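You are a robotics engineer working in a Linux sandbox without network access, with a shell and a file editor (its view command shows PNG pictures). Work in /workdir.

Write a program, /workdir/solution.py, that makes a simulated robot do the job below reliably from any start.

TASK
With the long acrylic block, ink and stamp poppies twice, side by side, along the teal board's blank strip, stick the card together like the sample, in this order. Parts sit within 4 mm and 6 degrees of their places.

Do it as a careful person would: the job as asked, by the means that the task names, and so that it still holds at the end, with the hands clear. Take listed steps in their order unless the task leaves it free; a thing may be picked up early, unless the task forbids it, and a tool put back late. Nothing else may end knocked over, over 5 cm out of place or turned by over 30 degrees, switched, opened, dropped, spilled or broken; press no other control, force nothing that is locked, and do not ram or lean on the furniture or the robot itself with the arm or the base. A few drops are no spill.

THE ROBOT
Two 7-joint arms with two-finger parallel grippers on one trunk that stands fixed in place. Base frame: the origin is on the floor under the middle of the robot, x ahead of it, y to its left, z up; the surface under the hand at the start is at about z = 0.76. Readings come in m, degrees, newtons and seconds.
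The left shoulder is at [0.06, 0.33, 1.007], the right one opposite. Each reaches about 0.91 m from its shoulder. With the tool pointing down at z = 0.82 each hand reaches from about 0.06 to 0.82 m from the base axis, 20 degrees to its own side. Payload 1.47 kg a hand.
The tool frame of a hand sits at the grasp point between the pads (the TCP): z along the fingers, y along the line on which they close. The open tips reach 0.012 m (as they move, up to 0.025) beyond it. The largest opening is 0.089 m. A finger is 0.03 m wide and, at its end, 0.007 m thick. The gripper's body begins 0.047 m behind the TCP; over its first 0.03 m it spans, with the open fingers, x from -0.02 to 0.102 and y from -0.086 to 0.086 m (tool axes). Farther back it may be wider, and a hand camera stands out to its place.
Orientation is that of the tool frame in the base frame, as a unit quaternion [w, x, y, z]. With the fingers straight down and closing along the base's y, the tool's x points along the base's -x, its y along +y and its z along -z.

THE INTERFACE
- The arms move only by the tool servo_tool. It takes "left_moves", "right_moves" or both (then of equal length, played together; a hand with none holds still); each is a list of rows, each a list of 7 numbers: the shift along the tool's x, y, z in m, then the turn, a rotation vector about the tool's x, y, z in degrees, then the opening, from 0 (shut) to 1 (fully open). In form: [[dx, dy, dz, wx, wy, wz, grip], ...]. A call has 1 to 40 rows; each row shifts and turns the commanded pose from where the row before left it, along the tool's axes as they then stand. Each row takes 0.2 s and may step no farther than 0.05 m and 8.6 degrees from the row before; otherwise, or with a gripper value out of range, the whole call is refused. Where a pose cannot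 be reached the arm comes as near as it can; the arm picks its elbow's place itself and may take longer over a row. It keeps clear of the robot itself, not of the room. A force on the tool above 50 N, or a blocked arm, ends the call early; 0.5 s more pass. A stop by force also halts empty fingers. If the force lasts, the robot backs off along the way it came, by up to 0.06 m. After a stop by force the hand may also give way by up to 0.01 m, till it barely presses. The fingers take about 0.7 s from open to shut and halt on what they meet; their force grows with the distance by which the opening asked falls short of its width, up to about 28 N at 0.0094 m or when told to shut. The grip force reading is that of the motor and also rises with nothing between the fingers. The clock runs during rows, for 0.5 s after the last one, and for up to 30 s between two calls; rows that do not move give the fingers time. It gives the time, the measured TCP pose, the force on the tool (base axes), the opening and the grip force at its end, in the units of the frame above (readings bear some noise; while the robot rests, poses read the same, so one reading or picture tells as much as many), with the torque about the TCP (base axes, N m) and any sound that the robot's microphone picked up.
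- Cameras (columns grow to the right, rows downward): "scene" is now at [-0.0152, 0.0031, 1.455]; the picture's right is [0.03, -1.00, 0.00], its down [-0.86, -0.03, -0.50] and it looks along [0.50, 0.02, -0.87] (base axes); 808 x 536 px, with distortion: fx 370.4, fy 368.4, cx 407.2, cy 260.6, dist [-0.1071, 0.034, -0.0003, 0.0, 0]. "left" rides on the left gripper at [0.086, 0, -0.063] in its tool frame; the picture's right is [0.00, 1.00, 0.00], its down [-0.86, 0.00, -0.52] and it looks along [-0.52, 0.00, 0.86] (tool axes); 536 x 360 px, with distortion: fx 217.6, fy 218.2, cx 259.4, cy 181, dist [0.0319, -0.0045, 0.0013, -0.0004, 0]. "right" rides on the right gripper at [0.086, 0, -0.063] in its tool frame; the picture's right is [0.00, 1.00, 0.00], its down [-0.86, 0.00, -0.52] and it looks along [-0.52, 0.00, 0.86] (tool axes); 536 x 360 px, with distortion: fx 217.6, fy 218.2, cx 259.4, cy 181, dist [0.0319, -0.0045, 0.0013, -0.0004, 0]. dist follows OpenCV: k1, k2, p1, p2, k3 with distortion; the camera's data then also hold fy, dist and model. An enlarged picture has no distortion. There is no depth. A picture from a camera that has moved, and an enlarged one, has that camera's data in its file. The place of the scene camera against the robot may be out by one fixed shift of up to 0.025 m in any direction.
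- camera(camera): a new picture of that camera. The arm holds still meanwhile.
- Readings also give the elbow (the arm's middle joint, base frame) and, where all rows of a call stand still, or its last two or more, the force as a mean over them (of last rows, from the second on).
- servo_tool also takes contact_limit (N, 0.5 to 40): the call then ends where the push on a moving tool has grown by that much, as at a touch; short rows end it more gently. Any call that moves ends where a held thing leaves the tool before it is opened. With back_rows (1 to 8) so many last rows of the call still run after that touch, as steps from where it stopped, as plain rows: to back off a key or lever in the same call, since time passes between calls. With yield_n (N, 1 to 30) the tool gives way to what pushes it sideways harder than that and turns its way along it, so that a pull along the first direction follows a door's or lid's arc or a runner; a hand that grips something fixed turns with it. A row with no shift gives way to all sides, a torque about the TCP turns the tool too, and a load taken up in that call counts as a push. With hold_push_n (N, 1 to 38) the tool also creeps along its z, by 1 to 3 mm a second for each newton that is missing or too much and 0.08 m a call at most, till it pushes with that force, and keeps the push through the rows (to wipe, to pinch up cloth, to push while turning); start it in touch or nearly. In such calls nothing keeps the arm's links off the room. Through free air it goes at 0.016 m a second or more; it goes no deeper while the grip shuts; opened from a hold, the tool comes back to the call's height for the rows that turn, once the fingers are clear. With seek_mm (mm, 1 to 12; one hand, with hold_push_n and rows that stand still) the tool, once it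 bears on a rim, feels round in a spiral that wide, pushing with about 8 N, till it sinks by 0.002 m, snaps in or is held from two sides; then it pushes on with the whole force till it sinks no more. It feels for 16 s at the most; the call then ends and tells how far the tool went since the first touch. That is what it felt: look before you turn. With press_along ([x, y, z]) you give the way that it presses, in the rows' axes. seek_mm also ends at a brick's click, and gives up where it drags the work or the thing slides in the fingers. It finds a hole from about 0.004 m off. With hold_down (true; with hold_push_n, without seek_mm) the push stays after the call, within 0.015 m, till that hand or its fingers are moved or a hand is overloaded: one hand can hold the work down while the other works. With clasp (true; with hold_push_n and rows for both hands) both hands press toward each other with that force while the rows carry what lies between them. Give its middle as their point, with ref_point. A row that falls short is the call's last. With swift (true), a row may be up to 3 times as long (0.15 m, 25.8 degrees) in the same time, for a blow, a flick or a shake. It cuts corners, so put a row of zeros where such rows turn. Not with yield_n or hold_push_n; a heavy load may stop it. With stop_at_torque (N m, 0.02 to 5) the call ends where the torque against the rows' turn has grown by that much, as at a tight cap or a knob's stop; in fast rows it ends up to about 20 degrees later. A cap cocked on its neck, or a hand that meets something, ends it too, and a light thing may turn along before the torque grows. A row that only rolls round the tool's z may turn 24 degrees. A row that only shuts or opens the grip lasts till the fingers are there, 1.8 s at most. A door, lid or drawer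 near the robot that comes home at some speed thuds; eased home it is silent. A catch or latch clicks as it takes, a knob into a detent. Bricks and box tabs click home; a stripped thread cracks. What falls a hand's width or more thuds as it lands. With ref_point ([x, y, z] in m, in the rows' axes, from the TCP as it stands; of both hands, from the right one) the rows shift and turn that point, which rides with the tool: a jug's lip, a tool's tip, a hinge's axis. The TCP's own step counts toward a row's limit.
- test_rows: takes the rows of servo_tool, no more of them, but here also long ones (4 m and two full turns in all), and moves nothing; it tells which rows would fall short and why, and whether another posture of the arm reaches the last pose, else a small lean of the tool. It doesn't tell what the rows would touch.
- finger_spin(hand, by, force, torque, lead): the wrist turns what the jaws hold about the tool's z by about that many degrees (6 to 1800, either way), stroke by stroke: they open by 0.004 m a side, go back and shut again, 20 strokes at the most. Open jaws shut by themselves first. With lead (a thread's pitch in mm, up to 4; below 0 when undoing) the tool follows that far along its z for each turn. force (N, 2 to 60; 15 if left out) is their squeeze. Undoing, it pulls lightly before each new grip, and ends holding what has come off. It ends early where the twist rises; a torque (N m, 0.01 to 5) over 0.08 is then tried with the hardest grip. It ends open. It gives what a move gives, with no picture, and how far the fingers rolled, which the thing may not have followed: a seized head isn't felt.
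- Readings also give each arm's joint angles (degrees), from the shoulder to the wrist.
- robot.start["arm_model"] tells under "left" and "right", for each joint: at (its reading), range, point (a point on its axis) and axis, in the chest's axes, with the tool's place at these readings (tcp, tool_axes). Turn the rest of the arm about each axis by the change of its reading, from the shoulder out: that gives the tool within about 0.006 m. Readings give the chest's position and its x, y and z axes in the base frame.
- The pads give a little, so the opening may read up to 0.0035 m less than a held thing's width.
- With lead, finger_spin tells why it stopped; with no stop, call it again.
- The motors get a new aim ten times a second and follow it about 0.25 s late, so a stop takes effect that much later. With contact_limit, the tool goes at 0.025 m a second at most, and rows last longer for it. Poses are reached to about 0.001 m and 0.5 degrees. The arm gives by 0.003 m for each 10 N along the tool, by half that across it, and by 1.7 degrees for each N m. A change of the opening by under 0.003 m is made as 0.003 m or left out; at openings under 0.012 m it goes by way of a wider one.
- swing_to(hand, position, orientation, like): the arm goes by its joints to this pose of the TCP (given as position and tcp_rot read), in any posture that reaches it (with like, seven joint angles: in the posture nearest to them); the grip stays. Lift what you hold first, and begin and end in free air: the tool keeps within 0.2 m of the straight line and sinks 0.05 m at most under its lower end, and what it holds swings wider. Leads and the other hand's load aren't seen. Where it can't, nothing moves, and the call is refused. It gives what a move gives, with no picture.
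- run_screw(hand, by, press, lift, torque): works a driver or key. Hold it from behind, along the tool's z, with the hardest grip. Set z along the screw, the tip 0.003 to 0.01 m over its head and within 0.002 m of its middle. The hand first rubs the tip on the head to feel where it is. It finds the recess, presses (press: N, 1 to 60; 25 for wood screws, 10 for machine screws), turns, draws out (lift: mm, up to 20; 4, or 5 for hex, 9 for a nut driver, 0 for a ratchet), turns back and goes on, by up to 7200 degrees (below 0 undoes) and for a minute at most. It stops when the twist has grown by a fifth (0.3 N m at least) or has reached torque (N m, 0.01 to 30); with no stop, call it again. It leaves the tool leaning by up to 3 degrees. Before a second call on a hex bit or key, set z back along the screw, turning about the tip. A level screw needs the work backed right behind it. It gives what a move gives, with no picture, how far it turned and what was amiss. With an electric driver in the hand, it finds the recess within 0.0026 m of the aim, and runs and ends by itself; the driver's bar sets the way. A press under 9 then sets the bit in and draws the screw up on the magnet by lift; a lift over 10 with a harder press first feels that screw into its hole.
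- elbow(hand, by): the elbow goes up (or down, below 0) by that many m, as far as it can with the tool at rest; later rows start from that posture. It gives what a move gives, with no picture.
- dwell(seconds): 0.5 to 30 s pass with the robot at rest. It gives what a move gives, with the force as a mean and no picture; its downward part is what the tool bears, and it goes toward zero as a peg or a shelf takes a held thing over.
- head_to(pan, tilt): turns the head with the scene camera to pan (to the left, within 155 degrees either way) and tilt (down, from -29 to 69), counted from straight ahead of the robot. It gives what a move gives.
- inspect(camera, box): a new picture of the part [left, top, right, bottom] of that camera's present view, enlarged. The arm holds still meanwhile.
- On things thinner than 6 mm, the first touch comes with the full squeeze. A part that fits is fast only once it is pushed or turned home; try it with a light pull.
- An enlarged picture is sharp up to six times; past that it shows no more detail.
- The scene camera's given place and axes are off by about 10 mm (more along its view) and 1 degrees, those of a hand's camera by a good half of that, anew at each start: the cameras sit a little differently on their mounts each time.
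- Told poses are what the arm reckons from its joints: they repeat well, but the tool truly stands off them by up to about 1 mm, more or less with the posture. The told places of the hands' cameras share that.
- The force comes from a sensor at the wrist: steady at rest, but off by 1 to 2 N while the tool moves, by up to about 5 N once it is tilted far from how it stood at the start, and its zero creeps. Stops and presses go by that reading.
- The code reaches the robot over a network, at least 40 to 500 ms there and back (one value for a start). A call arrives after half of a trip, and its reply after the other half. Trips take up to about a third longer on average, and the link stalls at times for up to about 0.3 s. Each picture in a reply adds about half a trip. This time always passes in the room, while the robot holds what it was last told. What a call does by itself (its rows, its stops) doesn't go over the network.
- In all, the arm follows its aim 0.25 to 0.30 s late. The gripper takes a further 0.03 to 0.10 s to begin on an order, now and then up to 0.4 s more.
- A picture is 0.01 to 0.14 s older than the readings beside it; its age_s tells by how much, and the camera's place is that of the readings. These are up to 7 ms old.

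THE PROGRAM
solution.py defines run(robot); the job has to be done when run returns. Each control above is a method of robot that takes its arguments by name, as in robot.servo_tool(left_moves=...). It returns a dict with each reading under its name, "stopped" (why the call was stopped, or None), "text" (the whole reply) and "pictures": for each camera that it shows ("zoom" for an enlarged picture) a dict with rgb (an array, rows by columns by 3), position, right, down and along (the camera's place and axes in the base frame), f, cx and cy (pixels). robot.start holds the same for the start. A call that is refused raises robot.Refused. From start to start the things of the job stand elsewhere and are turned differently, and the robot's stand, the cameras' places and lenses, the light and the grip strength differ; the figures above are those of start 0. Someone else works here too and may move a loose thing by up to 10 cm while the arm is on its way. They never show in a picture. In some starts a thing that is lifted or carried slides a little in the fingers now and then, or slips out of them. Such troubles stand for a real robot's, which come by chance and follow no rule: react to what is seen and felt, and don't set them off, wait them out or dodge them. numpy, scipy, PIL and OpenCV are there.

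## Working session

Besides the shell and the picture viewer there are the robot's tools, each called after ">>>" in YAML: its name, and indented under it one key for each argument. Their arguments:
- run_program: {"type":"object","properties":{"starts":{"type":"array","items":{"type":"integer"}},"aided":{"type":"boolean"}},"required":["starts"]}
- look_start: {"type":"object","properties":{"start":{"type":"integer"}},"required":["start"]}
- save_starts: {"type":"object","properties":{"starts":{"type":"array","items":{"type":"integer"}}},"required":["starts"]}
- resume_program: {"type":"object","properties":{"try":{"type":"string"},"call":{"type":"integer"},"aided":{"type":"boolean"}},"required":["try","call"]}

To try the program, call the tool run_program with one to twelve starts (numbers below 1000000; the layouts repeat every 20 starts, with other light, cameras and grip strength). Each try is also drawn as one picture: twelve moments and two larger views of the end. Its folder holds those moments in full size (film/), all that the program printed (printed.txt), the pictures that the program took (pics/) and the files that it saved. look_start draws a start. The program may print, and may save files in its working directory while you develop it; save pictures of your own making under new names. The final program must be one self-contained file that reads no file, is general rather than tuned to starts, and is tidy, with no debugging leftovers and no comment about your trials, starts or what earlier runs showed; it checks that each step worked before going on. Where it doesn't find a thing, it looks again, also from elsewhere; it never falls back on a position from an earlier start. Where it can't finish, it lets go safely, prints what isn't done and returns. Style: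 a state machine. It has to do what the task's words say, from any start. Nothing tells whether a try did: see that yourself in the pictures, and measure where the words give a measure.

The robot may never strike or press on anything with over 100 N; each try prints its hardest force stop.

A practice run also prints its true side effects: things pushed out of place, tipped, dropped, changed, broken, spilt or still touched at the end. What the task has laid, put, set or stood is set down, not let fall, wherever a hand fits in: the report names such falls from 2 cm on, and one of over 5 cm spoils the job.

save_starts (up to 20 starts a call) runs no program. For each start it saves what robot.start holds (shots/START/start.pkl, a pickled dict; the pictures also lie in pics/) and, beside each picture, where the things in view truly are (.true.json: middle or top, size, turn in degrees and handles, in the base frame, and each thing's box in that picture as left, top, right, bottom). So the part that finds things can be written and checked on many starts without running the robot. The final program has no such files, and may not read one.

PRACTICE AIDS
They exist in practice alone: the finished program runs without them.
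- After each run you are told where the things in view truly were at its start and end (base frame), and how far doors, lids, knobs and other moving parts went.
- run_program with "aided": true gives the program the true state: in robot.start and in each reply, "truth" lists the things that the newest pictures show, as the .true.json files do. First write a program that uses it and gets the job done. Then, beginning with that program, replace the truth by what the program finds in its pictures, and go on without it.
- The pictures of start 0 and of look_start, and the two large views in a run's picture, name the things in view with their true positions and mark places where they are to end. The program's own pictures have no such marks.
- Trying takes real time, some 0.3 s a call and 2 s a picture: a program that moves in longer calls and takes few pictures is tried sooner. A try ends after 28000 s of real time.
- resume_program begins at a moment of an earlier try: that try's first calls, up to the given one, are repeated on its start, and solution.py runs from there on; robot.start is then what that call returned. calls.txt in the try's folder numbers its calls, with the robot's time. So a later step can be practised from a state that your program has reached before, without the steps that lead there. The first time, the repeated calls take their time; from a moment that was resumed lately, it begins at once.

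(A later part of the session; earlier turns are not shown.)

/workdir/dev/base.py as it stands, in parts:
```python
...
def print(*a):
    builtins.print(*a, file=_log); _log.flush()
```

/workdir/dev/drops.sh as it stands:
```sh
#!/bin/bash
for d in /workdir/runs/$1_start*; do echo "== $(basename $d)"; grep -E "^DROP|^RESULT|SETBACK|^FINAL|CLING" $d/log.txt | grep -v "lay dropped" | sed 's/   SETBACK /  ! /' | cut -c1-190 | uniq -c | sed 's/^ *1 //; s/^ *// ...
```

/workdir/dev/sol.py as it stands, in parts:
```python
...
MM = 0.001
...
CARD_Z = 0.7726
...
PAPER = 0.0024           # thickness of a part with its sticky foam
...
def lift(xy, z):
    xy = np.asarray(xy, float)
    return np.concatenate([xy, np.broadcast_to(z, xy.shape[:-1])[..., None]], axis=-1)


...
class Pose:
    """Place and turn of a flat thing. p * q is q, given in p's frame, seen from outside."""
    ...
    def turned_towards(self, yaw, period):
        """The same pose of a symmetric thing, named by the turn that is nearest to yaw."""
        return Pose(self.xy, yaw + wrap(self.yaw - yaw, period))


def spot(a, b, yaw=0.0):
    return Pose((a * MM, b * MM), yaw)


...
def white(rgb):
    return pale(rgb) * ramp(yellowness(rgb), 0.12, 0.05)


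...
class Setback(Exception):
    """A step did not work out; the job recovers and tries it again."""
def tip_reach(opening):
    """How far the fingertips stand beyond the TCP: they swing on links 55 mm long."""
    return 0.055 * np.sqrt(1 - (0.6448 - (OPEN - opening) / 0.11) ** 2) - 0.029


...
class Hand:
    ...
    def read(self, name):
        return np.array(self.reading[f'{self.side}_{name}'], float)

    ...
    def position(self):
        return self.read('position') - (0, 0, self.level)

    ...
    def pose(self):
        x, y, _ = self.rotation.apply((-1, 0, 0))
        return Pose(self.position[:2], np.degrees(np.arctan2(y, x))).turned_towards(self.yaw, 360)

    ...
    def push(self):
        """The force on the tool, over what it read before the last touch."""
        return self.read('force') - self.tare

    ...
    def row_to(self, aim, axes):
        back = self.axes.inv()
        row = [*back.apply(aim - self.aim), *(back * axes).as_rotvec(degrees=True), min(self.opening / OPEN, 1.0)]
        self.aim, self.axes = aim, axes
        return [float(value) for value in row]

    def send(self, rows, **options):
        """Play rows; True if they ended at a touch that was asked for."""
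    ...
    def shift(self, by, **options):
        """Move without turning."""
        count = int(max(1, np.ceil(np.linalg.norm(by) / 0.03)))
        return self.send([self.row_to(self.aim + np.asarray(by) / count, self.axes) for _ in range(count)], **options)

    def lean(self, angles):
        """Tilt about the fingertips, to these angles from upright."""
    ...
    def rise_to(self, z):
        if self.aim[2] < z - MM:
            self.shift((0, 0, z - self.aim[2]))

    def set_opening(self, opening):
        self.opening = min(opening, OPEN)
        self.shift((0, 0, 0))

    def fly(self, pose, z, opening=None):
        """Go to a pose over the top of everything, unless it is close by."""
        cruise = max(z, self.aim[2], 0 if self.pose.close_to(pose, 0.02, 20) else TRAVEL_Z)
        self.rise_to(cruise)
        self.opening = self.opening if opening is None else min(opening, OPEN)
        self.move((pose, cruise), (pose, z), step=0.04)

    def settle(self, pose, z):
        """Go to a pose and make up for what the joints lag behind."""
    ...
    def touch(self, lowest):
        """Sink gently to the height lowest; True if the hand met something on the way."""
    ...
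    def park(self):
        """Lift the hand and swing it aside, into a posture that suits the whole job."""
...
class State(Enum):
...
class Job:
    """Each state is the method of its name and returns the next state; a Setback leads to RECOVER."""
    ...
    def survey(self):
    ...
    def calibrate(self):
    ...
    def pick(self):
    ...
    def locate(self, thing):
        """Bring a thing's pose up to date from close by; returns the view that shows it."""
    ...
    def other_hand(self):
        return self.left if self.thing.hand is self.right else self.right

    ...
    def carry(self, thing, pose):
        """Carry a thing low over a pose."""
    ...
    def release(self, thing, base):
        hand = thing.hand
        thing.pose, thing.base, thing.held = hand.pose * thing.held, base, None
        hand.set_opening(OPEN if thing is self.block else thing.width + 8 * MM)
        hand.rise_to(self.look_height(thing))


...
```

>>> run_program:
  starts: [1,6,13,18]
  aided: true

```text
start 1: the program ran to its end; ended at 2175 s after 1667 calls; force stops 6, the hardest at 99 N; side effects: pc base is still touched; pc band is still touched; picture: runs/077_start1/film.png
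truly, at the start (base frame, m): long acrylic block middle [0.522, -0.349, 0.772], turned -148.0 degrees; blank strip middle [0.287, -0.162, 0.78], turned -90.0 degrees; red dotted border middle [0.365, -0.162, 0.78], turned -90.0 degrees; red dotted border middle [0.407, -0.162, 0.78], turned -90.0 degrees; green banner middle [0.403, 0.17, 0.78], turned -90.0 degrees; red paper poppy middle [0.343, 0.208, 0.78], turned -90.0 degrees; orange paper poppy middle [0.343, 0.136, 0.78], turned -90.0 degrees; black poppy centre middle [0.279, 0.208, 0.781], turned -90.0 degrees; black poppy centre middle [0.279, 0.136, 0.781], turned -90.0 degrees; sample card easel middle [0.404, 0.01, 0.831], turned -90.0 degrees; grid paper middle [0.636, 0.048, 0.763], its own corners [[0.497, 0.264, 0.763], [0.496, -0.168, 0.763], [0.775, -0.169, 0.763], [0.776, 0.263, 0.763]], 100% lying open; folded white card base middle [0.654, 0.072, 0.764], its own corners [[0.603, 0.142, 0.765], [0.603, 0.002, 0.765], [0.603, 0.002, 0.764], [0.603, 0.142, 0.764]], 52% lying open; white card strip middle [0.652, 0.045, 0.765], its own corners [[0.625, 0.116, 0.766], [0.622, -0.024, 0.765], [0.679, -0.025, 0.765], [0.682, 0.114, 0.766]], 100% lying open; dragonfly cling stamp middle [0.646, 0.198, 0.767], turned -79.0 degrees; black ink pad middle [0.349, -0.322, 0.769], turned -10.0 degrees; teal layout board middle [0.335, 0.01, 0.769], turned -90.0 degrees
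truly, at the end (base frame, m): long acrylic block middle [0.522, -0.348, 0.772], turned -148.0 degrees; blank strip middle [0.164, -0.139, 0.743], turned -90.0 degrees; red dotted border middle [0.091, -0.137, 0.741], turned -90.0 degrees; red dotted border middle [0.316, -0.146, 0.772], turned -95.0 degrees; green banner middle [0.278, -0.12, 0.78], turned -90.0 degrees; red paper poppy middle [0.276, -0.173, 0.78], turned -89.0 degrees; orange paper poppy middle [0.187, -0.19, 0.745], turned -85.0 degrees; black poppy centre middle [0.276, 0.208, 0.781], turned -90.0 degrees; black poppy centre middle [0.329, -0.127, 0.773], turned -92.0 degrees; stamp cleaner spray trigger middle [0.498, -0.67, 0.94], turned to -0.0 degrees (shut 0.0, open 20.0); stamp cleaner spray middle [0.525, -0.685, 0.872], turned -30.0 degrees; black ink pad middle [0.35, -0.322, 0.769], turned -10.0 degrees; stamp scrub pad middle [0.545, -0.55, 0.767], turned -93.0 degrees; plate of the stamping platform middle [0.576, 0.57, 0.775], turned to -0.2 degrees (shut 0.0, open 108.0); poppy field cling stamp middle [0.522, -0.348, 0.762], turned 32.0 degrees; butterfly cling stamp middle [0.58, 0.57, 0.77], turned 90.0 degrees
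truly, parts that move: plate of the stamping platform turns from 0 (shut) to 108 (open) degrees: -0.2 at the start, -0.2 to -0.2 on the way, -0.2 at the end; stamp cleaner spray trigger turns from 0 (shut) to 20 (open) degrees: -0 at the start, -0 to -0 on the way, -0 at the end; poppy stamp case lid turns from 0 (shut) to 184 (open) degrees: -0 at the start, -0 to -0 on the way, -0 at the end
ool passed its limit at 50 N (the readings are from after the stop); the commanded pose is now the measured one
find: the right arm fell short
pick: the right arm fell short
pick: stopped in row 1 (right hand): the held thing left the tool; the commanded pose is now the measured one
pick: the fingers landed on something at the upper border
pick: the fingers landed on something at the upper border
pick: the fingers landed on something at the upper border
pick: the fingers landed on something at the upper border
lay: dropped
recover: the orange poppy is nowhere in sight
recover: the orange poppy is nowhere in sight
recover: the orange poppy is nowhere in sight
recover: the orange poppy is nowhere in sight
recover: the orange poppy is nowhere in sight
recover: the orange poppy is nowhere in sight
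recover: the orange poppy is nowhere in sight
recover: the orange poppy is nowhere in sight
lay: dropped
pick: the fingers missed the red poppy
pick: stopped in row 1 (left hand): the force on the tool passed its limit at 99 N (the readings are from after the stop); the commanded pose is now the measured one
pick: the fingers landed on something at the red poppy
find: stopped in row 3 (left hand): the force on the tool passed its limit at 50 N (the readings are from after the stop); the commanded pose is now the measured one
find: stopped in row 4 (left hand): the force on the tool passed its limit at 50 N (the readings are from after the stop); the commanded pose is now the measured one
find: stopped in row 4 (left hand): the force on the tool passed its limit at 50 N (the readings are from after the stop); the commanded pose is now the measured one
find: stopped in row 4 (left hand): the force on the tool passed its limit at 50 N (the readings are from after the stop); the commanded pose is now the measured one
lay: dropped
pick: stopped in row 1 (left hand): the held thing left the tool; the commanded pose is now the measured one
lay: dropped
pick: the fingers missed the red poppy's centre
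pick: the fingers missed the red poppy's centre
pick: the fingers missed the red poppy's centre
pick: the fingers missed the red poppy's centre
pick: the fingers missed the red poppy's centre
pick: the fingers missed the red poppy's centre
pick: the fingers missed the red poppy's centre
Not done: the lower border is not stuck on; the upper border is not stuck on; the orange poppy is not stuck on; the orange poppy's centre is not stuck on; the red poppy's centre is not stuck on.

start 6: the program ran to its end; ended at 1804 s after 1399 calls; force stops 0; side effects: pc centre is still touched; picture: runs/077_start6/film.png
truly, at the start (base frame, m): long acrylic block middle [0.499, -0.415, 0.772], turned -10.0 degrees; blank strip middle [0.287, -0.162, 0.78], turned -90.0 degrees; red dotted border middle [0.365, -0.162, 0.78], turned -90.0 degrees; red dotted border middle [0.407, -0.162, 0.78], turned -90.0 degrees; green banner middle [0.403, 0.17, 0.78], turned -90.0 degrees; red paper poppy middle [0.343, 0.208, 0.78], turned -90.0 degrees; orange paper poppy middle [0.343, 0.136, 0.78], turned -90.0 degrees; black poppy centre middle [0.279, 0.208, 0.781], turned -90.0 degrees; black poppy centre middle [0.279, 0.136, 0.781], turned -90.0 degrees; sample card easel middle [0.404, 0.01, 0.831], turned -90.0 degrees; black ink pad middle [0.342, -0.335, 0.769], turned -9.0 degrees; teal layout board middle [0.335, 0.01, 0.769], turned -90.0 degrees; cream card base middle [0.295, 0.01, 0.772], turned -90.0 degrees; poppy field cling stamp middle [0.499, -0.415, 0.762], turned 170.0 degrees; grid paper middle [0.636, 0.048, 0.763], its own corners [[0.497, 0.264, 0.763], [0.496, -0.168, 0.763], [0.775, -0.169, 0.763], [0.776, 0.263, 0.763]],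 100% lying open; white card strip middle [0.652, 0.045, 0.765], its own corners [[0.625, 0.116, 0.766], [0.622, -0.024, 0.765], [0.679, -0.025, 0.765], [0.682, 0.114, 0.766]], 100% lying open
truly, at the end (base frame, m): long acrylic block middle [0.5, -0.416, 0.772], turned -10.0 degrees; blank strip middle [0.278, 0.017, 0.776], turned -87.0 degrees; red dotted border middle [0.283, 0.006, 0.779], turned -87.0 degrees; green banner middle [0.255, 0.04, 0.778], turned -85.0 degrees; orange paper poppy middle [0.254, -0.042, 0.774], turned -91.0 degrees; black poppy centre middle [0.279, 0.208, 0.781], turned -90.0 degrees; black poppy centre middle [0.367, 0.492, 1.049], turned 13.0 degrees; stamp cleaner spray trigger middle [0.498, -0.67, 0.94], turned to -0.0 degrees (shut 0.0, open 20.0); stamp cleaner spray middle [0.525, -0.685, 0.872], turned -30.0 degrees; black ink pad middle [0.346, -0.334, 0.769], turned -8.0 degrees; poppy field cling stamp middle [0.501, -0.416, 0.762], turned 170.0 degrees; stamp scrub pad middle [0.545, -0.55, 0.767], turned -93.0 degrees; plate of the stamping platform middle [0.576, 0.57, 0.775], turned to -0.2 degrees (shut 0.0, open 108.0); butterfly cling stamp middle [0.58, 0.57, 0.77], turned 90.0 degrees; stamping platform middle [0.588, 0.57, 0.77], turned -90.0 degrees; sponge middle [0.68, -0.48, 0.776]
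truly, parts that move: stamp cleaner spray trigger turns from 0 (shut) to 20 (open) degrees: -0 at the start, -0 to -0 on the way, -0 at the end; plate of the stamping platform turns from 0 (shut) to 108 (open) degrees: -0.2 at the start, -0.2 to -0.2 on the way, -0.2 at the end; poppy stamp case lid turns from 0 (shut) to 184 (open) degrees: -0 at the start, -0 to -0 on the way, -0 at the end
lay: dropped
lay: dropped
lay: dropped
lay: dropped
lay: dropped
pick: the fingers missed the red poppy
pick: the fingers missed the red poppy
pick: the fingers missed the red poppy
pick: the fingers missed the red poppy
pick: the fingers missed the red poppy
pick: the fingers missed the red poppy
pick: the fingers missed the red poppy
lay: dropped
pick: the fingers landed on something at the banner
pick: the fingers landed on something at the banner
pick: the fingers landed on something at the banner
pick: the fingers landed on something at the banner
pick: the fingers landed on something at the banner
lay: dropped
wipe_off: the fingertips met nothing at the orange poppy's centre
pick: the fingers missed the orange poppy's centre
pick: the fingers missed the orange poppy's centre
pick: the fingers missed the orange poppy's centre
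pick: the fingers missed the orange poppy's centre
pick: the fingers missed the orange poppy's centre
find: the orange poppy's centre is not seen clearly
find: the orange poppy's centre is nowhere in sight
Not done: the red poppy is not stuck on; the banner is not stuck on; the orange poppy's centre is not stuck on; the red poppy's centre is not stuck on.

start 13: the program ran to its end; ended at 3357 s after 2185 calls; force stops 0; side effects: pc base tipped; pc base on the floor; pc red on the floor; pc orange on the floor; pc strip is still touched; picture: runs/077_start13/film.png
truly, at the start (base frame, m): long acrylic block middle [0.617, -0.414, 0.772], turned 9.0 degrees; blank strip middle [0.337, -0.212, 0.78], turned -90.0 degrees; red dotted border middle [0.415, -0.212, 0.78], turned -90.0 degrees; red dotted border middle [0.457, -0.212, 0.78], turned -90.0 degrees; green banner middle [0.453, 0.12, 0.78], turned -90.0 degrees; red paper poppy middle [0.393, 0.158, 0.78], turned -90.0 degrees; orange paper poppy middle [0.393, 0.086, 0.78], turned -90.0 degrees; black poppy centre middle [0.329, 0.158, 0.781], turned -90.0 degrees; black poppy centre middle [0.329, 0.086, 0.781], turned -90.0 degrees; sample card easel middle [0.454, -0.04, 0.831], turned -90.0 degrees; black ink pad middle [0.4, -0.427, 0.769], turned 1.0 degrees; cream card base middle [0.345, -0.04, 0.772], turned -90.0 degrees; teal layout board middle [0.385, -0.04, 0.769], turned -90.0 degrees; poppy field cling stamp middle [0.618, -0.414, 0.762], turned -171.0 degrees; stamp cleaner spray trigger middle [0.548, -0.72, 0.94], turned to -0.0 degrees (shut 0.0, open 20.0); stamp scrub pad middle [0.595, -0.6, 0.767], turned -93.0 degrees
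truly, at the end (base frame, m): long acrylic block middle [0.618, -0.415, 0.772], turned 9.0 degrees; blank strip middle [0.35, -0.51, 1.057], turned -90.0 degrees; red dotted border middle [0.415, -0.212, 0.78], turned -90.0 degrees; red dotted border middle [0.457, -0.212, 0.78], turned -90.0 degrees; green banner middle [0.361, 0.024, 0.772], turned -91.0 degrees; orange paper poppy middle [0.359, 0.018, 0.001], turned -120.0 degrees; black poppy centre middle [0.328, 0.158, 0.781], turned -90.0 degrees; black poppy centre middle [0.371, -0.074, 0.773], turned -111.0 degrees; black ink pad middle [0.402, -0.427, 0.769], turned 1.0 degrees; stamp cleaner spray trigger middle [0.548, -0.72, 0.94], turned to -0.0 degrees (shut 0.0, open 20.0); stamp cleaner spray middle [0.575, -0.735, 0.872], turned -30.0 degrees; stamp scrub pad middle [0.595, -0.6, 0.767], turned -93.0 degrees; plate of the stamping platform middle [0.626, 0.52, 0.775], turned to -0.2 degrees (shut 0.0, open 108.0); butterfly cling stamp middle [0.63, 0.52, 0.77], turned 90.0 degrees; poppy field cling stamp middle [0.618, -0.415, 0.762], turned -171.0 degrees; stamping platform middle [0.638, 0.52, 0.77], turned -90.0 degrees
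truly, parts that move: stamp cleaner spray trigger turns from 0 (shut) to 20 (open) degrees: -0 at the start, -0 to -0 on the way, -0 at the end; plate of the stamping platform turns from 0 (shut) to 108 (open) degrees: -0.2 at the start, -0.2 to -0.2 on the way, -0.2 at the end; poppy stamp case lid turns from 0 (shut) to 184 (open) degrees: -0 at the start, -0 to -0 on the way, -0 at the end
lay: dropped
lay: the card is not in sight
lay: the card is not in sight
lay: the card is not in sight
lay: the card is not in sight
lay: the card is not in sight
lay: the card is not in sight
lay: the card is not in sight
lay: the card is not in sight
find: the lower border is not seen clearly
find: the lower border is not seen clearly
find: the lower border is not seen clearly
find: the lower border is not seen clearly
find: the lower border is not seen clearly
find: the lower border is not seen clearly
find: the lower border is not seen clearly
find: the lower border is not seen clearly
find: the lower border is not seen clearly
find: the upper border is not seen clearly
find: the upper border is not seen clearly
find: the upper border is not seen clearly
find: the upper border is not seen clearly
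find: the upper border is not seen clearly
find: the upper border is not seen clearly
find: the upper border is not seen clearly
find: the upper border is not seen clearly
find: the upper border is not seen clearly
lay: dropped
lay: dropped
lay: the card is not in sight
lay: the card is not in sight
lay: the card is not in sight
lay: the card is not in sight
lay: the card is not in sight
lay: the card is not in sight
lay: the card is not in sight
lay: the card is not in sight
lay: dropped
find: the card is not in sight
find: the card is not in sight
find: the card is not in sight
find: the card is not in sight
find: the card is not in sight
find: the card is not in sight
find: the card is not in sight
find: the card is not in sight
lay: dropped
find: the card is not in sight
find: the card is not in sight
find: the card is not in sight
find: the card is not in sight
find: the card is not in sight
find: the card is not in sight
find: the card is not in sight
find: the card is not in sight
Not done: the strip is not stuck on; the lower border is not stuck on; the upper border is not stuck on; the red poppy is not stuck on; the banner is not stuck on; the orange poppy's centre is not stuck on; the red poppy's centre is not stuck on.

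start 18: the program ran to its end; ended at 2373 s after 1845 calls; force stops 0; side effects: none; picture: runs/077_start18/film.png
truly, at the start (base frame, m): long acrylic block middle [0.704, -0.342, 0.772], turned 159.0 degrees; blank strip middle [0.437, -0.162, 0.78], turned -90.0 degrees; red dotted border middle [0.515, -0.162, 0.78], turned -90.0 degrees; red dotted border middle [0.557, -0.162, 0.78], turned -90.0 degrees; green banner middle [0.553, 0.17, 0.78], turned -90.0 degrees; red paper poppy middle [0.493, 0.208, 0.78], turned -90.0 degrees; orange paper poppy middle [0.493, 0.136, 0.78], turned -90.0 degrees; black poppy centre middle [0.429, 0.208, 0.781], turned -90.0 degrees; black poppy centre middle [0.429, 0.136, 0.781], turned -90.0 degrees; sample card easel middle [0.554, 0.01, 0.831], turned -90.0 degrees; cream card base middle [0.445, 0.01, 0.772], turned -90.0 degrees; teal layout board middle [0.485, 0.01, 0.769], turned -90.0 degrees; black ink pad middle [0.493, -0.322, 0.769], turned -5.0 degrees
truly, at the end (base frame, m): long acrylic block middle [0.704, -0.342, 0.772], turned 158.0 degrees; blank strip middle [0.42, 0.032, 0.774], turned -91.0 degrees; red dotted border middle [0.532, 0.152, 0.776], turned 96.0 degrees; red dotted border middle [0.492, 0.009, 0.774], turned -91.0 degrees; green banner middle [0.461, 0.041, 0.774], turned -91.0 degrees; red paper poppy middle [0.511, 0.175, 0.772], turned 76.0 degrees; orange paper poppy middle [0.445, -0.051, 0.774], turned -63.0 degrees; black poppy centre middle [0.428, 0.208, 0.781], turned -90.0 degrees; black poppy centre middle [0.427, 0.136, 0.781], turned -90.0 degrees; stamp cleaner spray trigger middle [0.648, -0.67, 0.94], turned to -0.0 degrees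 (shut 0.0, open 20.0); black ink pad middle [0.493, -0.321, 0.769], turned -5.0 degrees; stamp cleaner spray middle [0.675, -0.685, 0.872], turned -30.0 degrees
truly, parts that move: stamp cleaner spray trigger turns from 0 (shut) to 20 (open) degrees: -0 at the start, -0 to -0 on the way, -0 at the end; poppy stamp case lid turns from 0 (shut) to 184 (open) degrees: -0 at the start, -0 to -0 on the way, -0 at the end
lay: dropped
lay: dropped
lay: dropped
pick: the fingers missed the upper border
pick: stopped in row 1 (right hand): the held thing left the tool; the commanded pose is now the measured one
pick: the fingers missed the upper border
lay: dropped
pick: the fingers missed the orange poppy
pick: the fingers missed the orange poppy
pick: the fingers missed the orange poppy
pick: the fingers missed the orange poppy
pick: the fingers missed the orange poppy
pick: the fingers missed the orange poppy
pick: the fingers missed the orange poppy
lay: dropped
find: the red poppy is not seen clearly
find: the red poppy is not seen clearly
find: the red poppy is not seen clearly
find: the red poppy is not seen clearly
find: the red poppy is not seen clearly
find: the red poppy is not seen clearly
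find: the red poppy is not seen clearly
find: the red poppy is not seen clearly
pick: the fingers landed on something at the banner
lay: dropped
pick: stopped in row 1 (left hand): the held thing left the tool; the commanded pose is now the measured one
pick: the fingers missed the banner
pick: the fingers missed the banner
pick: the fingers missed the banner
pick: the fingers missed the banner
pick: the fingers missed the banner
Not done: the orange poppy is not stuck on; the red poppy is not stuck on; the banner is not stuck on; the orange poppy's centre is not stuck on; the red poppy's centre is not stuck on.
```

```bash
cd /workdir; dev/drops.sh 077 | cut -c1-220
```

```text
== 077_start1
DROP strip at (17.4,-25.3,0.0)
RESULT strip ok picks 2 nudges 0 err (0.4,-0.1,-0.5)
DROP lower border at (17.6,-34.3,-0.0)
! pick the fingers missed the lower border
! recover the right arm fell short
5   ! pick the fingers missed the lower border
RESULT lower border FAILED picks 8 nudges 0 at (-138.6,-1.4,0.1) base 760.0
DROP upper border at (80.0,-6.1,-0.0)
! find stopped in row 3 (right hand): the force on the tool passed its limit at 50 N (the readings are from after the stop); the commanded pose is now the measured one
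! find the right arm fell short
! pick the right arm fell short
! pick stopped in row 1 (right hand): the held thing left the tool; the commanded pose is now the measured one
4   ! pick the fingers landed on something at the upper border
RESULT upper border FAILED picks 7 nudges 0 at (320.9,167.9,7.6) base 760.0
DROP orange poppy at (-26.2,-52.0,0.0)
8   ! recover the orange poppy is nowhere in sight
RESULT orange poppy FAILED picks 1 nudges 0 at (-25.7,-52.7,-0.1) base 778.8
DROP red poppy at (17.0,53.1,0.0)
! pick the fingers missed the red poppy
! pick stopped in row 1 (left hand): the force on the tool passed its limit at 99 N (the readings are from after the stop); the commanded pose is now the measured one
! pick the fingers landed on something at the red poppy
RESULT red poppy ok picks 5 nudges 7 err (-0.9,-0.4,0.9)
! find stopped in row 3 (left hand): the force on the tool passed its limit at 50 N (the readings are from after the stop); the commanded pose is now the measured one
3   ! find stopped in row 4 (left hand): the force on the tool passed its limit at 50 N (the readings are from after the stop); the commanded pose is now the measured one
DROP banner at (-36.5,32.0,0.0)
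! pick stopped in row 1 (left hand): the held thing left the tool; the commanded pose is now the measured one
RESULT banner ok picks 2 nudges 2 err (3.8,-0.4,-1.2)
DROP red poppy's centre at (17.4,22.6,-0.0)
7   ! pick the fingers missed the red poppy's centre
RESULT red poppy's centre FAILED picks 8 nudges 0 at (13.2,27.0,-0.4) base 775.0
FINAL card [0.15, -0.139, 0.741] -90.0 | blastr 1,0,0,z-29 | redbor -38,2,0,z-31 | redbor 118,-7,-5,z0 | greban 168,-13,0,z8 | redpop 166,-13,1,z8 | orapop 77,1,5,z-27 | blacen 166,368,0,z9 
== 077_start13
DROP strip at (16.9,-20.3,0.0)
8   ! lay the card is not in sight
RESULT strip FAILED picks 2 nudges 0 at (-14.1,-43.3,-2.1) base 772.6
9   ! find the lower border is not seen clearly
RESULT lower border FAILED picks 0 nudges 0 at (37.7,-191.2,-2.4) base 778.8
9   ! find the upper border is not seen clearly
RESULT upper border FAILED picks 0 nudges 0 at (76.0,-162.2,-2.3) base 778.8
DROP orange poppy at (4.7,-52.0,0.0)
RESULT orange poppy ok picks 2 nudges 0 err (0.7,0.9,1.0)
DROP red poppy at (9.2,-21.0,0.0)
8   ! lay the card is not in sight
RESULT red poppy FAILED picks 2 nudges 0 at (9.6,-20.2,1.1) base 772.6
DROP banner at (17.2,43.5,-0.0)
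8   ! find the card is not in sight
RESULT banner FAILED picks 1 nudges 0 at (16.7,42.8,-1.3) base 772.6
DROP orange poppy's centre at (13.0,-52.0,0.0)
8   ! find the card is not in sight
RESULT orange poppy's centre FAILED picks 1 nudges 0 at (26.1,-54.1,-0.0) base 772.6
FINAL card [0.232, 0.027, 0.913] -56.0 | blastr -216,-511,-34,z285 | redbor -29,-300,-34,z8 | redbor 5,-324,-34,z8 | greban 145,-107,-35,z0 | orapop 140,-26,-64,z-771 | blacen 193,76,-34,z9 
== 077_start18
DROP strip at (17.0,-10.4,0.0)
RESULT strip ok picks 2 nudges 0 err (-0.4,-0.0,-0.4)
DROP lower border at (18.0,-21.0,0.0)
RESULT lower border ok picks 2 nudges 0 err (-1.8,-0.2,-0.9)
DROP upper border at (21.0,-0.0,0.0)
! pick the fingers missed the upper border
! pick stopped in row 1 (right hand): the held thing left the tool; the commanded pose is now the measured one
! pick the fingers missed the upper border
RESULT upper border ok picks 5 nudges 0 err (0.8,-1.2,-0.8)
DROP orange poppy at (1.6,-52.0,0.0)
7   ! pick the fingers missed the orange poppy
RESULT orange poppy FAILED picks 8 nudges 0 at (1.1,-59.3,25.7) base 775.0
DROP red poppy at (-20.3,-21.0,0.0)
8   ! find the red poppy is not seen clearly
RESULT red poppy FAILED picks 2 nudges 2 at (41.4,-45.5,2.7) base 772.6
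! pick the fingers landed on something at the banner
DROP banner at (11.6,32.0,0.0)
! pick stopped in row 1 (left hand): the held thing left the tool; the commanded pose is now the measured one
5   ! pick the fingers missed the banner
RESULT banner FAILED picks 8 nudges 0 at (16.9,29.1,0.1) base 775.0
FINAL card [0.443, 0.01, 0.772] -90.0 | blastr -37,22,-1,z2 | redbor 42,142,186,z4 | redbor 1,-1,-1,z2 | greban 58,-1,-1,z2 | redpop 108,186,166,z0 | orapop 42,-9,27,z2 | blacen 25,219,0,z9 
== 077_start6
DROP strip at (18.6,-43.1,0.0)
RESULT strip ok picks 2 nudges 0 err (-0.5,-2.3,-0.2)
DROP lower border at (5.6,-0.0,0.0)
RESULT lower border ok picks 2 nudges 0 err (-1.5,0.1,0.2)
DROP upper border at (18.9,-13.0,-0.0)
RESULT upper border ok picks 2 nudges 0 err (0.8,-1.4,-0.4)
DROP orange poppy at (19.0,-52.0,0.0)
RESULT orange poppy ok picks 2 nudges 0 err (-1.8,1.3,-0.4)
DROP red poppy at (-0.0,-21.0,0.0)
7   ! pick the fingers missed the red poppy
RESULT red poppy FAILED picks 8 nudges 0 at (-1.5,-22.4,1.7) base 775.0
DROP banner at (18.2,35.2,0.0)
5   ! pick the fingers landed on something at the banner
RESULT banner FAILED picks 8 nudges 11 at (-35.5,33.3,0.6) base 775.0
DROP orange poppy's centre at (-3.7,-52.0,0.0)
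2    CLING
! wipe_off the fingertips met nothing at the orange poppy's centre
5   ! pick the fingers missed the orange poppy's centre
! find the orange poppy's centre is not seen clearly
! find the orange poppy's centre is nowhere in sight
RESULT orange poppy's centre FAILED picks 7 nudges 0 at (190.6,364.4,-0.1) base 778.8
FINAL card [0.295, 0.009, 0.772] -90.0 | blastr -30,8,3,z4 | redbor 3,2,1,z2 | redbor 8,-3,3,z7 | greban 0,-1,5,z6 | orapop -1,1,-1,z2 | blacen 24,220,0,z9 | blacen 112,503,93,z277
```

```bash
cd /workdir; echo "== 13"; awk "/^DROP strip/{p=1} p" runs/077_start13/log.txt | grep -v "lift \|   see \|pic " | head -24 | cut -c1-130; echo "== 1"; awk "/^DROP lower/{p=1} p" runs/077_start1/log.txt | grep -v "lift \|   see \|pic " | head -36 | cut -c1-130; echo "== 1: 99N"; grep -v "lift \|   see \|pic " runs/077_start1/log.txt | grep -B14 -m1 "at 99 N" | cut -c1-130
```

```text
== 13
DROP strip at (16.9,-20.3,0.0)
   SETBACK lay dropped
RECOVER strip call 225 t 273.2 cpu 26
FIND strip call 234 t 283.3 cpu 32
   cardfit (344.7,-41.4,-0.2) rel (0.1,-0.0,-0.1)
   LAID strip pressed False err (3.6,-19.7,0.2) gap 1000.0
PICK strip call 236 t 288.2 cpu 32
   settle off [-0.1, -0.3, -0.1] yaw 0.0 n 240 j7 -45.8
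   touch True at [361.7, -54.4, 794.7] tip 775.1 low 791.0 F [-0.4, -0.1, 1.3]
      true blank strip: (362, -60, 774, -90, 0)
   open 53.0 gap 57.2 gf 18.2 at [362.0, -54.2, 797.7] F [-1.4, -0.9, 4.4]
   held (5.8,-0.8,89.9) hang 25.1 gap 57.2 gf 18.2
      true blank strip: (362, -60, 788, -90, 0)
      true cream card base: (345, -40, 786, -90, 0)
LAY strip call 246 t 299.4 cpu 33
      true blank strip: (359, -41, 789, -90, 0)
      true cream card base: (342, -21, 787, -90, 0)
      true blank strip: (359, -41, 781, -90, 0)
      true cream card base: (342, -21, 779, -90, 0)
   cardfit None rel None
      true blank strip: (359, -42, 917, -90, 0)
      true cream card base: (344, -20, 773, -90, 1)
      true blank strip: (334, -48, 916, -91, 0)
      true blank strip: (335, -47, 916, -91, 0)
== 1
DROP lower border at (17.6,-34.3,-0.0)
   SETBACK lay dropped
RECOVER lower border call 288 t 324.3 cpu 36
FIND lower border call 298 t 339.9 cpu 40
   cardfit (294.6,10.1,-0.2) rel (-0.2,0.6,-0.0)
   LAID lower border pressed False err (37.6,-34.2,-0.2) gap -27.9
PICK lower border call 301 t 343.9 cpu 40
   settle off [0.3, -0.1, -0.3] yaw 0.2 n 304 j7 -36.4
      true red dotted border: (312, -23, 776, -90, 0)
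   touch True at [312.0, -19.0, 803.7] tip 777.7 low 796.9 F [0.3, -0.7, 0.7]
      true red dotted border: (311, -23, 776, -90, 0)
   open 6.0 gap 9.9 gf 16.5 at [311.2, -18.8, 803.5] F [-1.6, -1.5, 5.5]
   held (4.9,-0.7,90.0) hang 28.5 gap 9.9 gf 16.5
      true blank strip: (309, 10, 786, -91, 0)
      true red dotted border: (311, -24, 789, -91, 0)
      true red dotted border: (406, -162, 780, -90, 0)
      true cream card base: (295, 10, 784, -90, 0)
LAY lower border call 310 t 352.7 cpu 41
      true blank strip: (310, 44, 786, -91, 1)
      true red dotted border: (312, 10, 788, -91, 1)
      true cream card base: (296, 44, 784, -90, 1)
      true blank strip: (272, 44, 787, -91, 0)
      true red dotted border: (274, 10, 789, -91, 0)
      true cream card base: (259, 44, 785, -90, 0)
      true blank strip: (271, 44, 779, -91, 1)
      true red dotted border: (274, 10, 781, -90, 1)
      true cream card base: (258, 44, 777, -90, 1)
      true red dotted border: (274, 10, 781, -91, 1)
   cardfit None rel None
      true blank strip: (273, 44, 911, -91, 0)
      true red dotted border: (275, 10, 913, -91, 0)
      true cream card base: (259, 44, 909, -90, 0)
      true blank strip: (283, 39, 911, -91, 1)
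      true red dotted border: (285, 6, 913, -91, 1)
      true red dotted border: (406, -162, 780, -90, 0)
      true cream card base: (269, 39, 909, -90, 1)
== 1: 99N
   touch True at [250.2, -93.1, 801.8] tip 776.5 low 796.9 F [0.2, 0.1, 0.0]
      true red paper poppy: (248, -85, 772, -90, 0)
      true black poppy centre: (277, 136, 781, -90, 0)
   open 20.0 gap 20.8 gf 1.8 at [251.5, -92.5, 802.7] F [2.4, 2.7, 4.8]
   SETBACK pick the fingers missed the red poppy
RECOVER red poppy call 1047 t 1319.9 cpu 212
FIND red poppy call 1057 t 1330.7 cpu 213
   LAID red poppy pressed False err (-29.3,103.0,0.0) gap 44.3
PICK red poppy call 1060 t 1334.2 cpu 214
   settle off [-0.5, 0.1, 0.3] yaw -0.0 n 1065 j7 39.1
   touch True at [251.7, -88.8, 800.5] tip 775.2 low 792.9 F [0.0, -0.2, 1.4]
      true red paper poppy: (249, -83, 772, -91, 0)
   open 20.0 gap 22.4 gf 18.1 at [252.6, -86.9, 800.5] F [1.5, 3.1, 5.7]
   held (4.4,-0.1,-144.1) hang 29.5 gap 22.4 gf 18.1
   STOP 1071 stopped in row 1 (left hand): the force on the tool passed its limit at 99 N (the readings are from after the stop); 
```

```bash
cd /workdir; echo "== 6"; awk "/^DROP red poppy at/{p=1} p" runs/077_start6/log.txt | grep -v "lift \|   see \|pic " | head -34 | cut -c1-130; echo "== 18"; awk "/^DROP upper/{p=1} p" runs/077_start18/log.txt | grep -v "lift \|   see \|pic " | head -44 | cut -c1-130
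```

```text
== 6
DROP red poppy at (-0.0,-21.0,0.0)
   SETBACK lay dropped
RECOVER red poppy call 535 t 671.5 cpu 61
FIND red poppy call 544 t 680.7 cpu 62
   cardfit (296.2,9.3,0.3) rel (0.1,-0.0,0.1)
   LAID red poppy pressed False err (39.8,-1.7,1.0) gap -27.9
PICK red poppy call 547 t 685.1 cpu 62
   settle off [0.5, -0.5, -0.3] yaw -0.3 n 552 j7 -48.6
      true orange paper poppy: (254, -42, 774, -91, 0)
   touch True at [295.0, -19.4, 803.0] tip 777.7 low 796.9 F [-0.5, 0.0, 1.3]
      true orange paper poppy: (255, -41, 774, -91, 0)
      true blank strip: (340, 23, 774, -90, 0)
      true red dotted border: (344, 10, 776, -90, 0)
      true red paper poppy: (295, -11, 774, -89, 0)
   open 20.0 gap 19.9 gf 0.0 at [296.5, -19.2, 803.6] F [1.4, -0.8, 3.3]
   SETBACK pick the fingers missed the red poppy
RECOVER red poppy call 556 t 694.8 cpu 62
FIND red poppy call 566 t 706.2 cpu 63
   cardfit (296.3,9.8,0.2) rel (0.1,0.6,-0.0)
   LAID red poppy pressed False err (40.6,-1.6,1.7) gap -28.3
PICK red poppy call 569 t 711.5 cpu 63
   settle off [0.1, -0.2, 0.1] yaw -0.2 n 572 j7 -10.6
      true red dotted border: (274, 10, 774, -90, 0)
   touch True at [298.7, -17.9, 803.1] tip 777.8 low 796.9 F [-0.1, 0.4, 1.0]
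      true red dotted border: (277, 11, 773, -90, 2)
      true red dotted border: (345, 10, 776, -89, 0)
   open 20.0 gap 21.3 gf 2.8 at [298.6, -17.7, 803.1] F [0.1, -0.1, 2.4]
   SETBACK pick the fingers missed the red poppy
RECOVER red poppy call 576 t 719.5 cpu 63
      true red dotted border: (277, 11, 774, -90, 0)
FIND red poppy call 588 t 737.9 cpu 64
   cardfit (296.8,9.4,0.3) rel (0.5,-0.5,0.0)
   LAID red poppy pressed False err (38.9,-1.2,1.7) gap -27.0
PICK red poppy call 590 t 739.9 cpu 64
== 18
DROP upper border at (21.0,-0.0,0.0)
   SETBACK lay dropped
RECOVER upper border call 438 t 514.0 cpu 48
FIND upper border call 448 t 529.4 cpu 51
   cardfit None rel None
   match pale (442.0,10.5,-0.1) rel (0.0,-0.0,0.0) q 0.84
   match pale (442.0,10.5,-0.1) rel (0.0,-0.0,0.0) q 0.84
   cardfit (442.1,11.0,-0.3) rel (0.1,0.6,-0.2)
   LAID upper border pressed False err (-27.5,0.8,0.1) gap -26.9
PICK upper border call 456 t 537.8 cpu 52
   settle off [-0.4, -0.3, -0.1] yaw 0.1 n 460 j7 -36.7
   touch True at [461.8, 17.4, 803.9] tip 777.9 low 796.9 F [0.1, -0.2, 1.0]
   open 6.0 gap 5.6 gf 0.1 at [461.7, 17.9, 803.5] F [-1.1, 0.3, 3.3]
   SETBACK pick the fingers missed the upper border
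RECOVER upper border call 464 t 547.0 cpu 53
FIND upper border call 474 t 558.6 cpu 56
   cardfit (442.3,11.0,-0.2) rel (0.2,-0.0,0.1)
   LAID upper border pressed False err (-27.4,-1.7,0.0) gap -26.8
PICK upper border call 478 t 568.7 cpu 57
   settle off [-0.2, -0.4, 0.3] yaw 0.0 n 481 j7 137.2
      true blank strip: (420, 32, 774, -91, 0)
      true red dotted border: (422, 11, 776, -91, 0)
   touch True at [463.1, 4.0, 803.7] tip 777.7 low 796.9 F [-0.6, -0.2, 1.3]
   STOP 485 stopped in row 1 (right hand): the held thing left the tool; the commanded pose is now the measured one
      true blank strip: (419, 31, 774, -91, 0)
      true red dotted border: (421, 10, 776, -91, 0)
      true red dotted border: (463, 9, 774, -90, 0)
   SETBACK pick stopped in row 1 (right hand): the held thing left the tool; the commanded pose is now the measured one
RECOVER upper border call 485 t 576.6 cpu 57
FIND upper border call 497 t 598.1 cpu 61
   cardfit (441.2,10.5,-0.3) rel (-1.1,-0.5,-0.1)
   LAID upper border pressed False err (-27.5,0.7,0.2) gap -27.0
PICK upper border call 500 t 602.3 cpu 62
   settle off [-0.9, 0.7, 0.9] yaw 0.3 n 505 j7 -51.5
   touch True at [461.2, 1.5, 803.7] tip 777.7 low 796.9 F [0.6, -0.5, 0.7]
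   open 6.0 gap 5.6 gf 0.1 at [461.3, 2.5, 803.1] F [0.3, 0.4, 2.5]
   SETBACK pick the fingers missed the upper border
RECOVER upper border call 509 t 611.8 cpu 62
FIND upper border call 521 t 631.7 cpu 66
   cardfit None rel None
   match pale (441.4,10.5,-0.2) rel (0.1,0.0,0.1) q 0.84
   match pale (441.9,10.0,0.1) rel (0.5,-0.5,0.3) q 0.84
   cardfit (441.7,10.7,-0.2) rel (-0.2,0.7,-0.3)
   LAID upper border pressed False err (-27.7,1.0,0.1) gap -27.1
```

```bash
cd /workdir/dev; cat > exp34.py <<'EOF'

out = open('exp.txt', 'w')
def log(*a): print(*a, file=out, flush=True)
class P:
    def __init__(s, robot):
        s.robot = robot; s.j = j = Job(robot); j.survey(); j.calibrate(); j.to_do.pop(0); j.prints = 2; j.strip.pattern.colour = lambda rgb: white(rgb)
        state = State.FIND
        while state is not State.NEXT: state = getattr(j, state.name.lower())()
        s.seen = {}
    def look(s, h):
        T = s.robot.camera(camera=h.side)['truth']
        for t in T: s.seen.setdefault(t['name'], []).append(t)
        return T
    def truth(s, h, name, xy):
        ts = [t for t in s.look(h) if t['name'] == name] or s.seen[name][-1:]
        return min(ts, key=lambda t: np.linalg.norm(np.array(t['centre'][:2]) - xy))
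    def strip(s): return np.array(s.seen['blank strip'][-1]['centre']) * 1000
    def put(s, part, ab):
        j, h = s.j, part.hand; j.to_do = [part]; j.other_hand().park(); j.locate(part); j.pick(); s.home = h.card * spot(*ab)
        j.carry(part, s.home); h.touch(CARD_Z + part.depth - 3 * MM); j.release(part, CARD_Z + PAPER)
    def trial(s, part, name, label, sink=1.8, lean=12, wide=10, back=10.4):
        j, h = s.j, part.hand
        t = s.truth(h, name, part.pose.xy); z0 = t['centre'][2]; s0 = s.strip()
        if abs(t.get('tilt') or 0) > 20 or z0 > 0.779 or np.linalg.norm(t['centre'][:2] - s.home.xy) > 0.02: log('tumbled', t['centre']); return False
        part.pose = Pose(t['centre'][:2], t['yaw'] + 90).turned_towards(0, part.symmetry); pose = part.pose * spot(0, 0, 90 * h.sign); top = CARD_Z + 2 * PAPER + tip_reach(part.width)
        h.fly(pose, top + 0.02, part.width + wide * MM); h.settle(pose * Pose((-back * MM * bool(lean), 0)), top + 7 * MM)
        if lean: h.lean((0, lean))
        h.touch(top - 7 * MM); zt = h.position[2]; text = f'F0 {h.push[2]:.1f}'; stage = 'close'
        try:
            rows = [h.row_to(h.aim + (0, 0, tip_reach(part.width) - tip_reach(h.opening) - sink * MM), h.axes)]
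            h.opening = part.width - 4 * MM
            rows += [h.row_to(h.aim, h.axes), h.row_to(h.aim + (0, 0, (sink + 2) * MM), h.axes), h.row_to(h.aim + (0, 0, 4 * MM), h.axes)]
            h.send(rows)
            t = s.truth(h, name, h.position[:2]); text += f" gap {h.read('finger_gap')*1000:.1f} gf {h.read('grasp_force')} up {(t['centre'][2]-z0)*1000:.0f} t{t['tilt']:.0f} strip {np.round(s.strip()-s0)}"
            if s.strip()[2] - s0[2] > 1.5:
                text += ' CLING'; h.touch(h.aim[2] - 10 * MM); raise Setback('')
            d = np.array((0, 0.04, 0))
            for stage, by in (('lift', (0, 0, 2 * MM)), ('go', d), ('back', -d), ('home', lift(s.home.xy - part.pose.xy, 0))):
                h.shift(by)
                if not h.holding: raise Setback('')
            h.touch(h.aim[2] - 12 * MM); ok = 'OK  '
        except Setback as e: ok = 'LOST ' + stage
        with suppress(Setback): h.set_opening(part.width + 10 * MM)
        for _ in range(2):
            with suppress(Setback): h.rise_to(0.82)
        part.pose = s.home; s.look(h); log(name[:8], label, ok, text, '->', np.round(s.strip() - s0)); return np.abs(s.strip() - s0).max() < 4
def run(robot):
    x = P(robot)
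    for k, name, ab in ((4, 'red paper poppy', (13, 35)), (5, 'green banner', (13, -25))):
        part = x.j.parts[k]; x.put(part, ab)
        for label, kw in 3 * (('s0.0', dict(sink=0)), ('s0.6', dict(sink=0.6)), ('s1.2', dict(sink=1.2)), ('s0.6b8', dict(sink=0.6, back=8)), ('s1.8', {})):
            if not x.trial(part, name, label, **kw): break
    x.j.left.park()
EOF
cat sol.py exp34.py > ../solution.py
```

```text
(no output)
```

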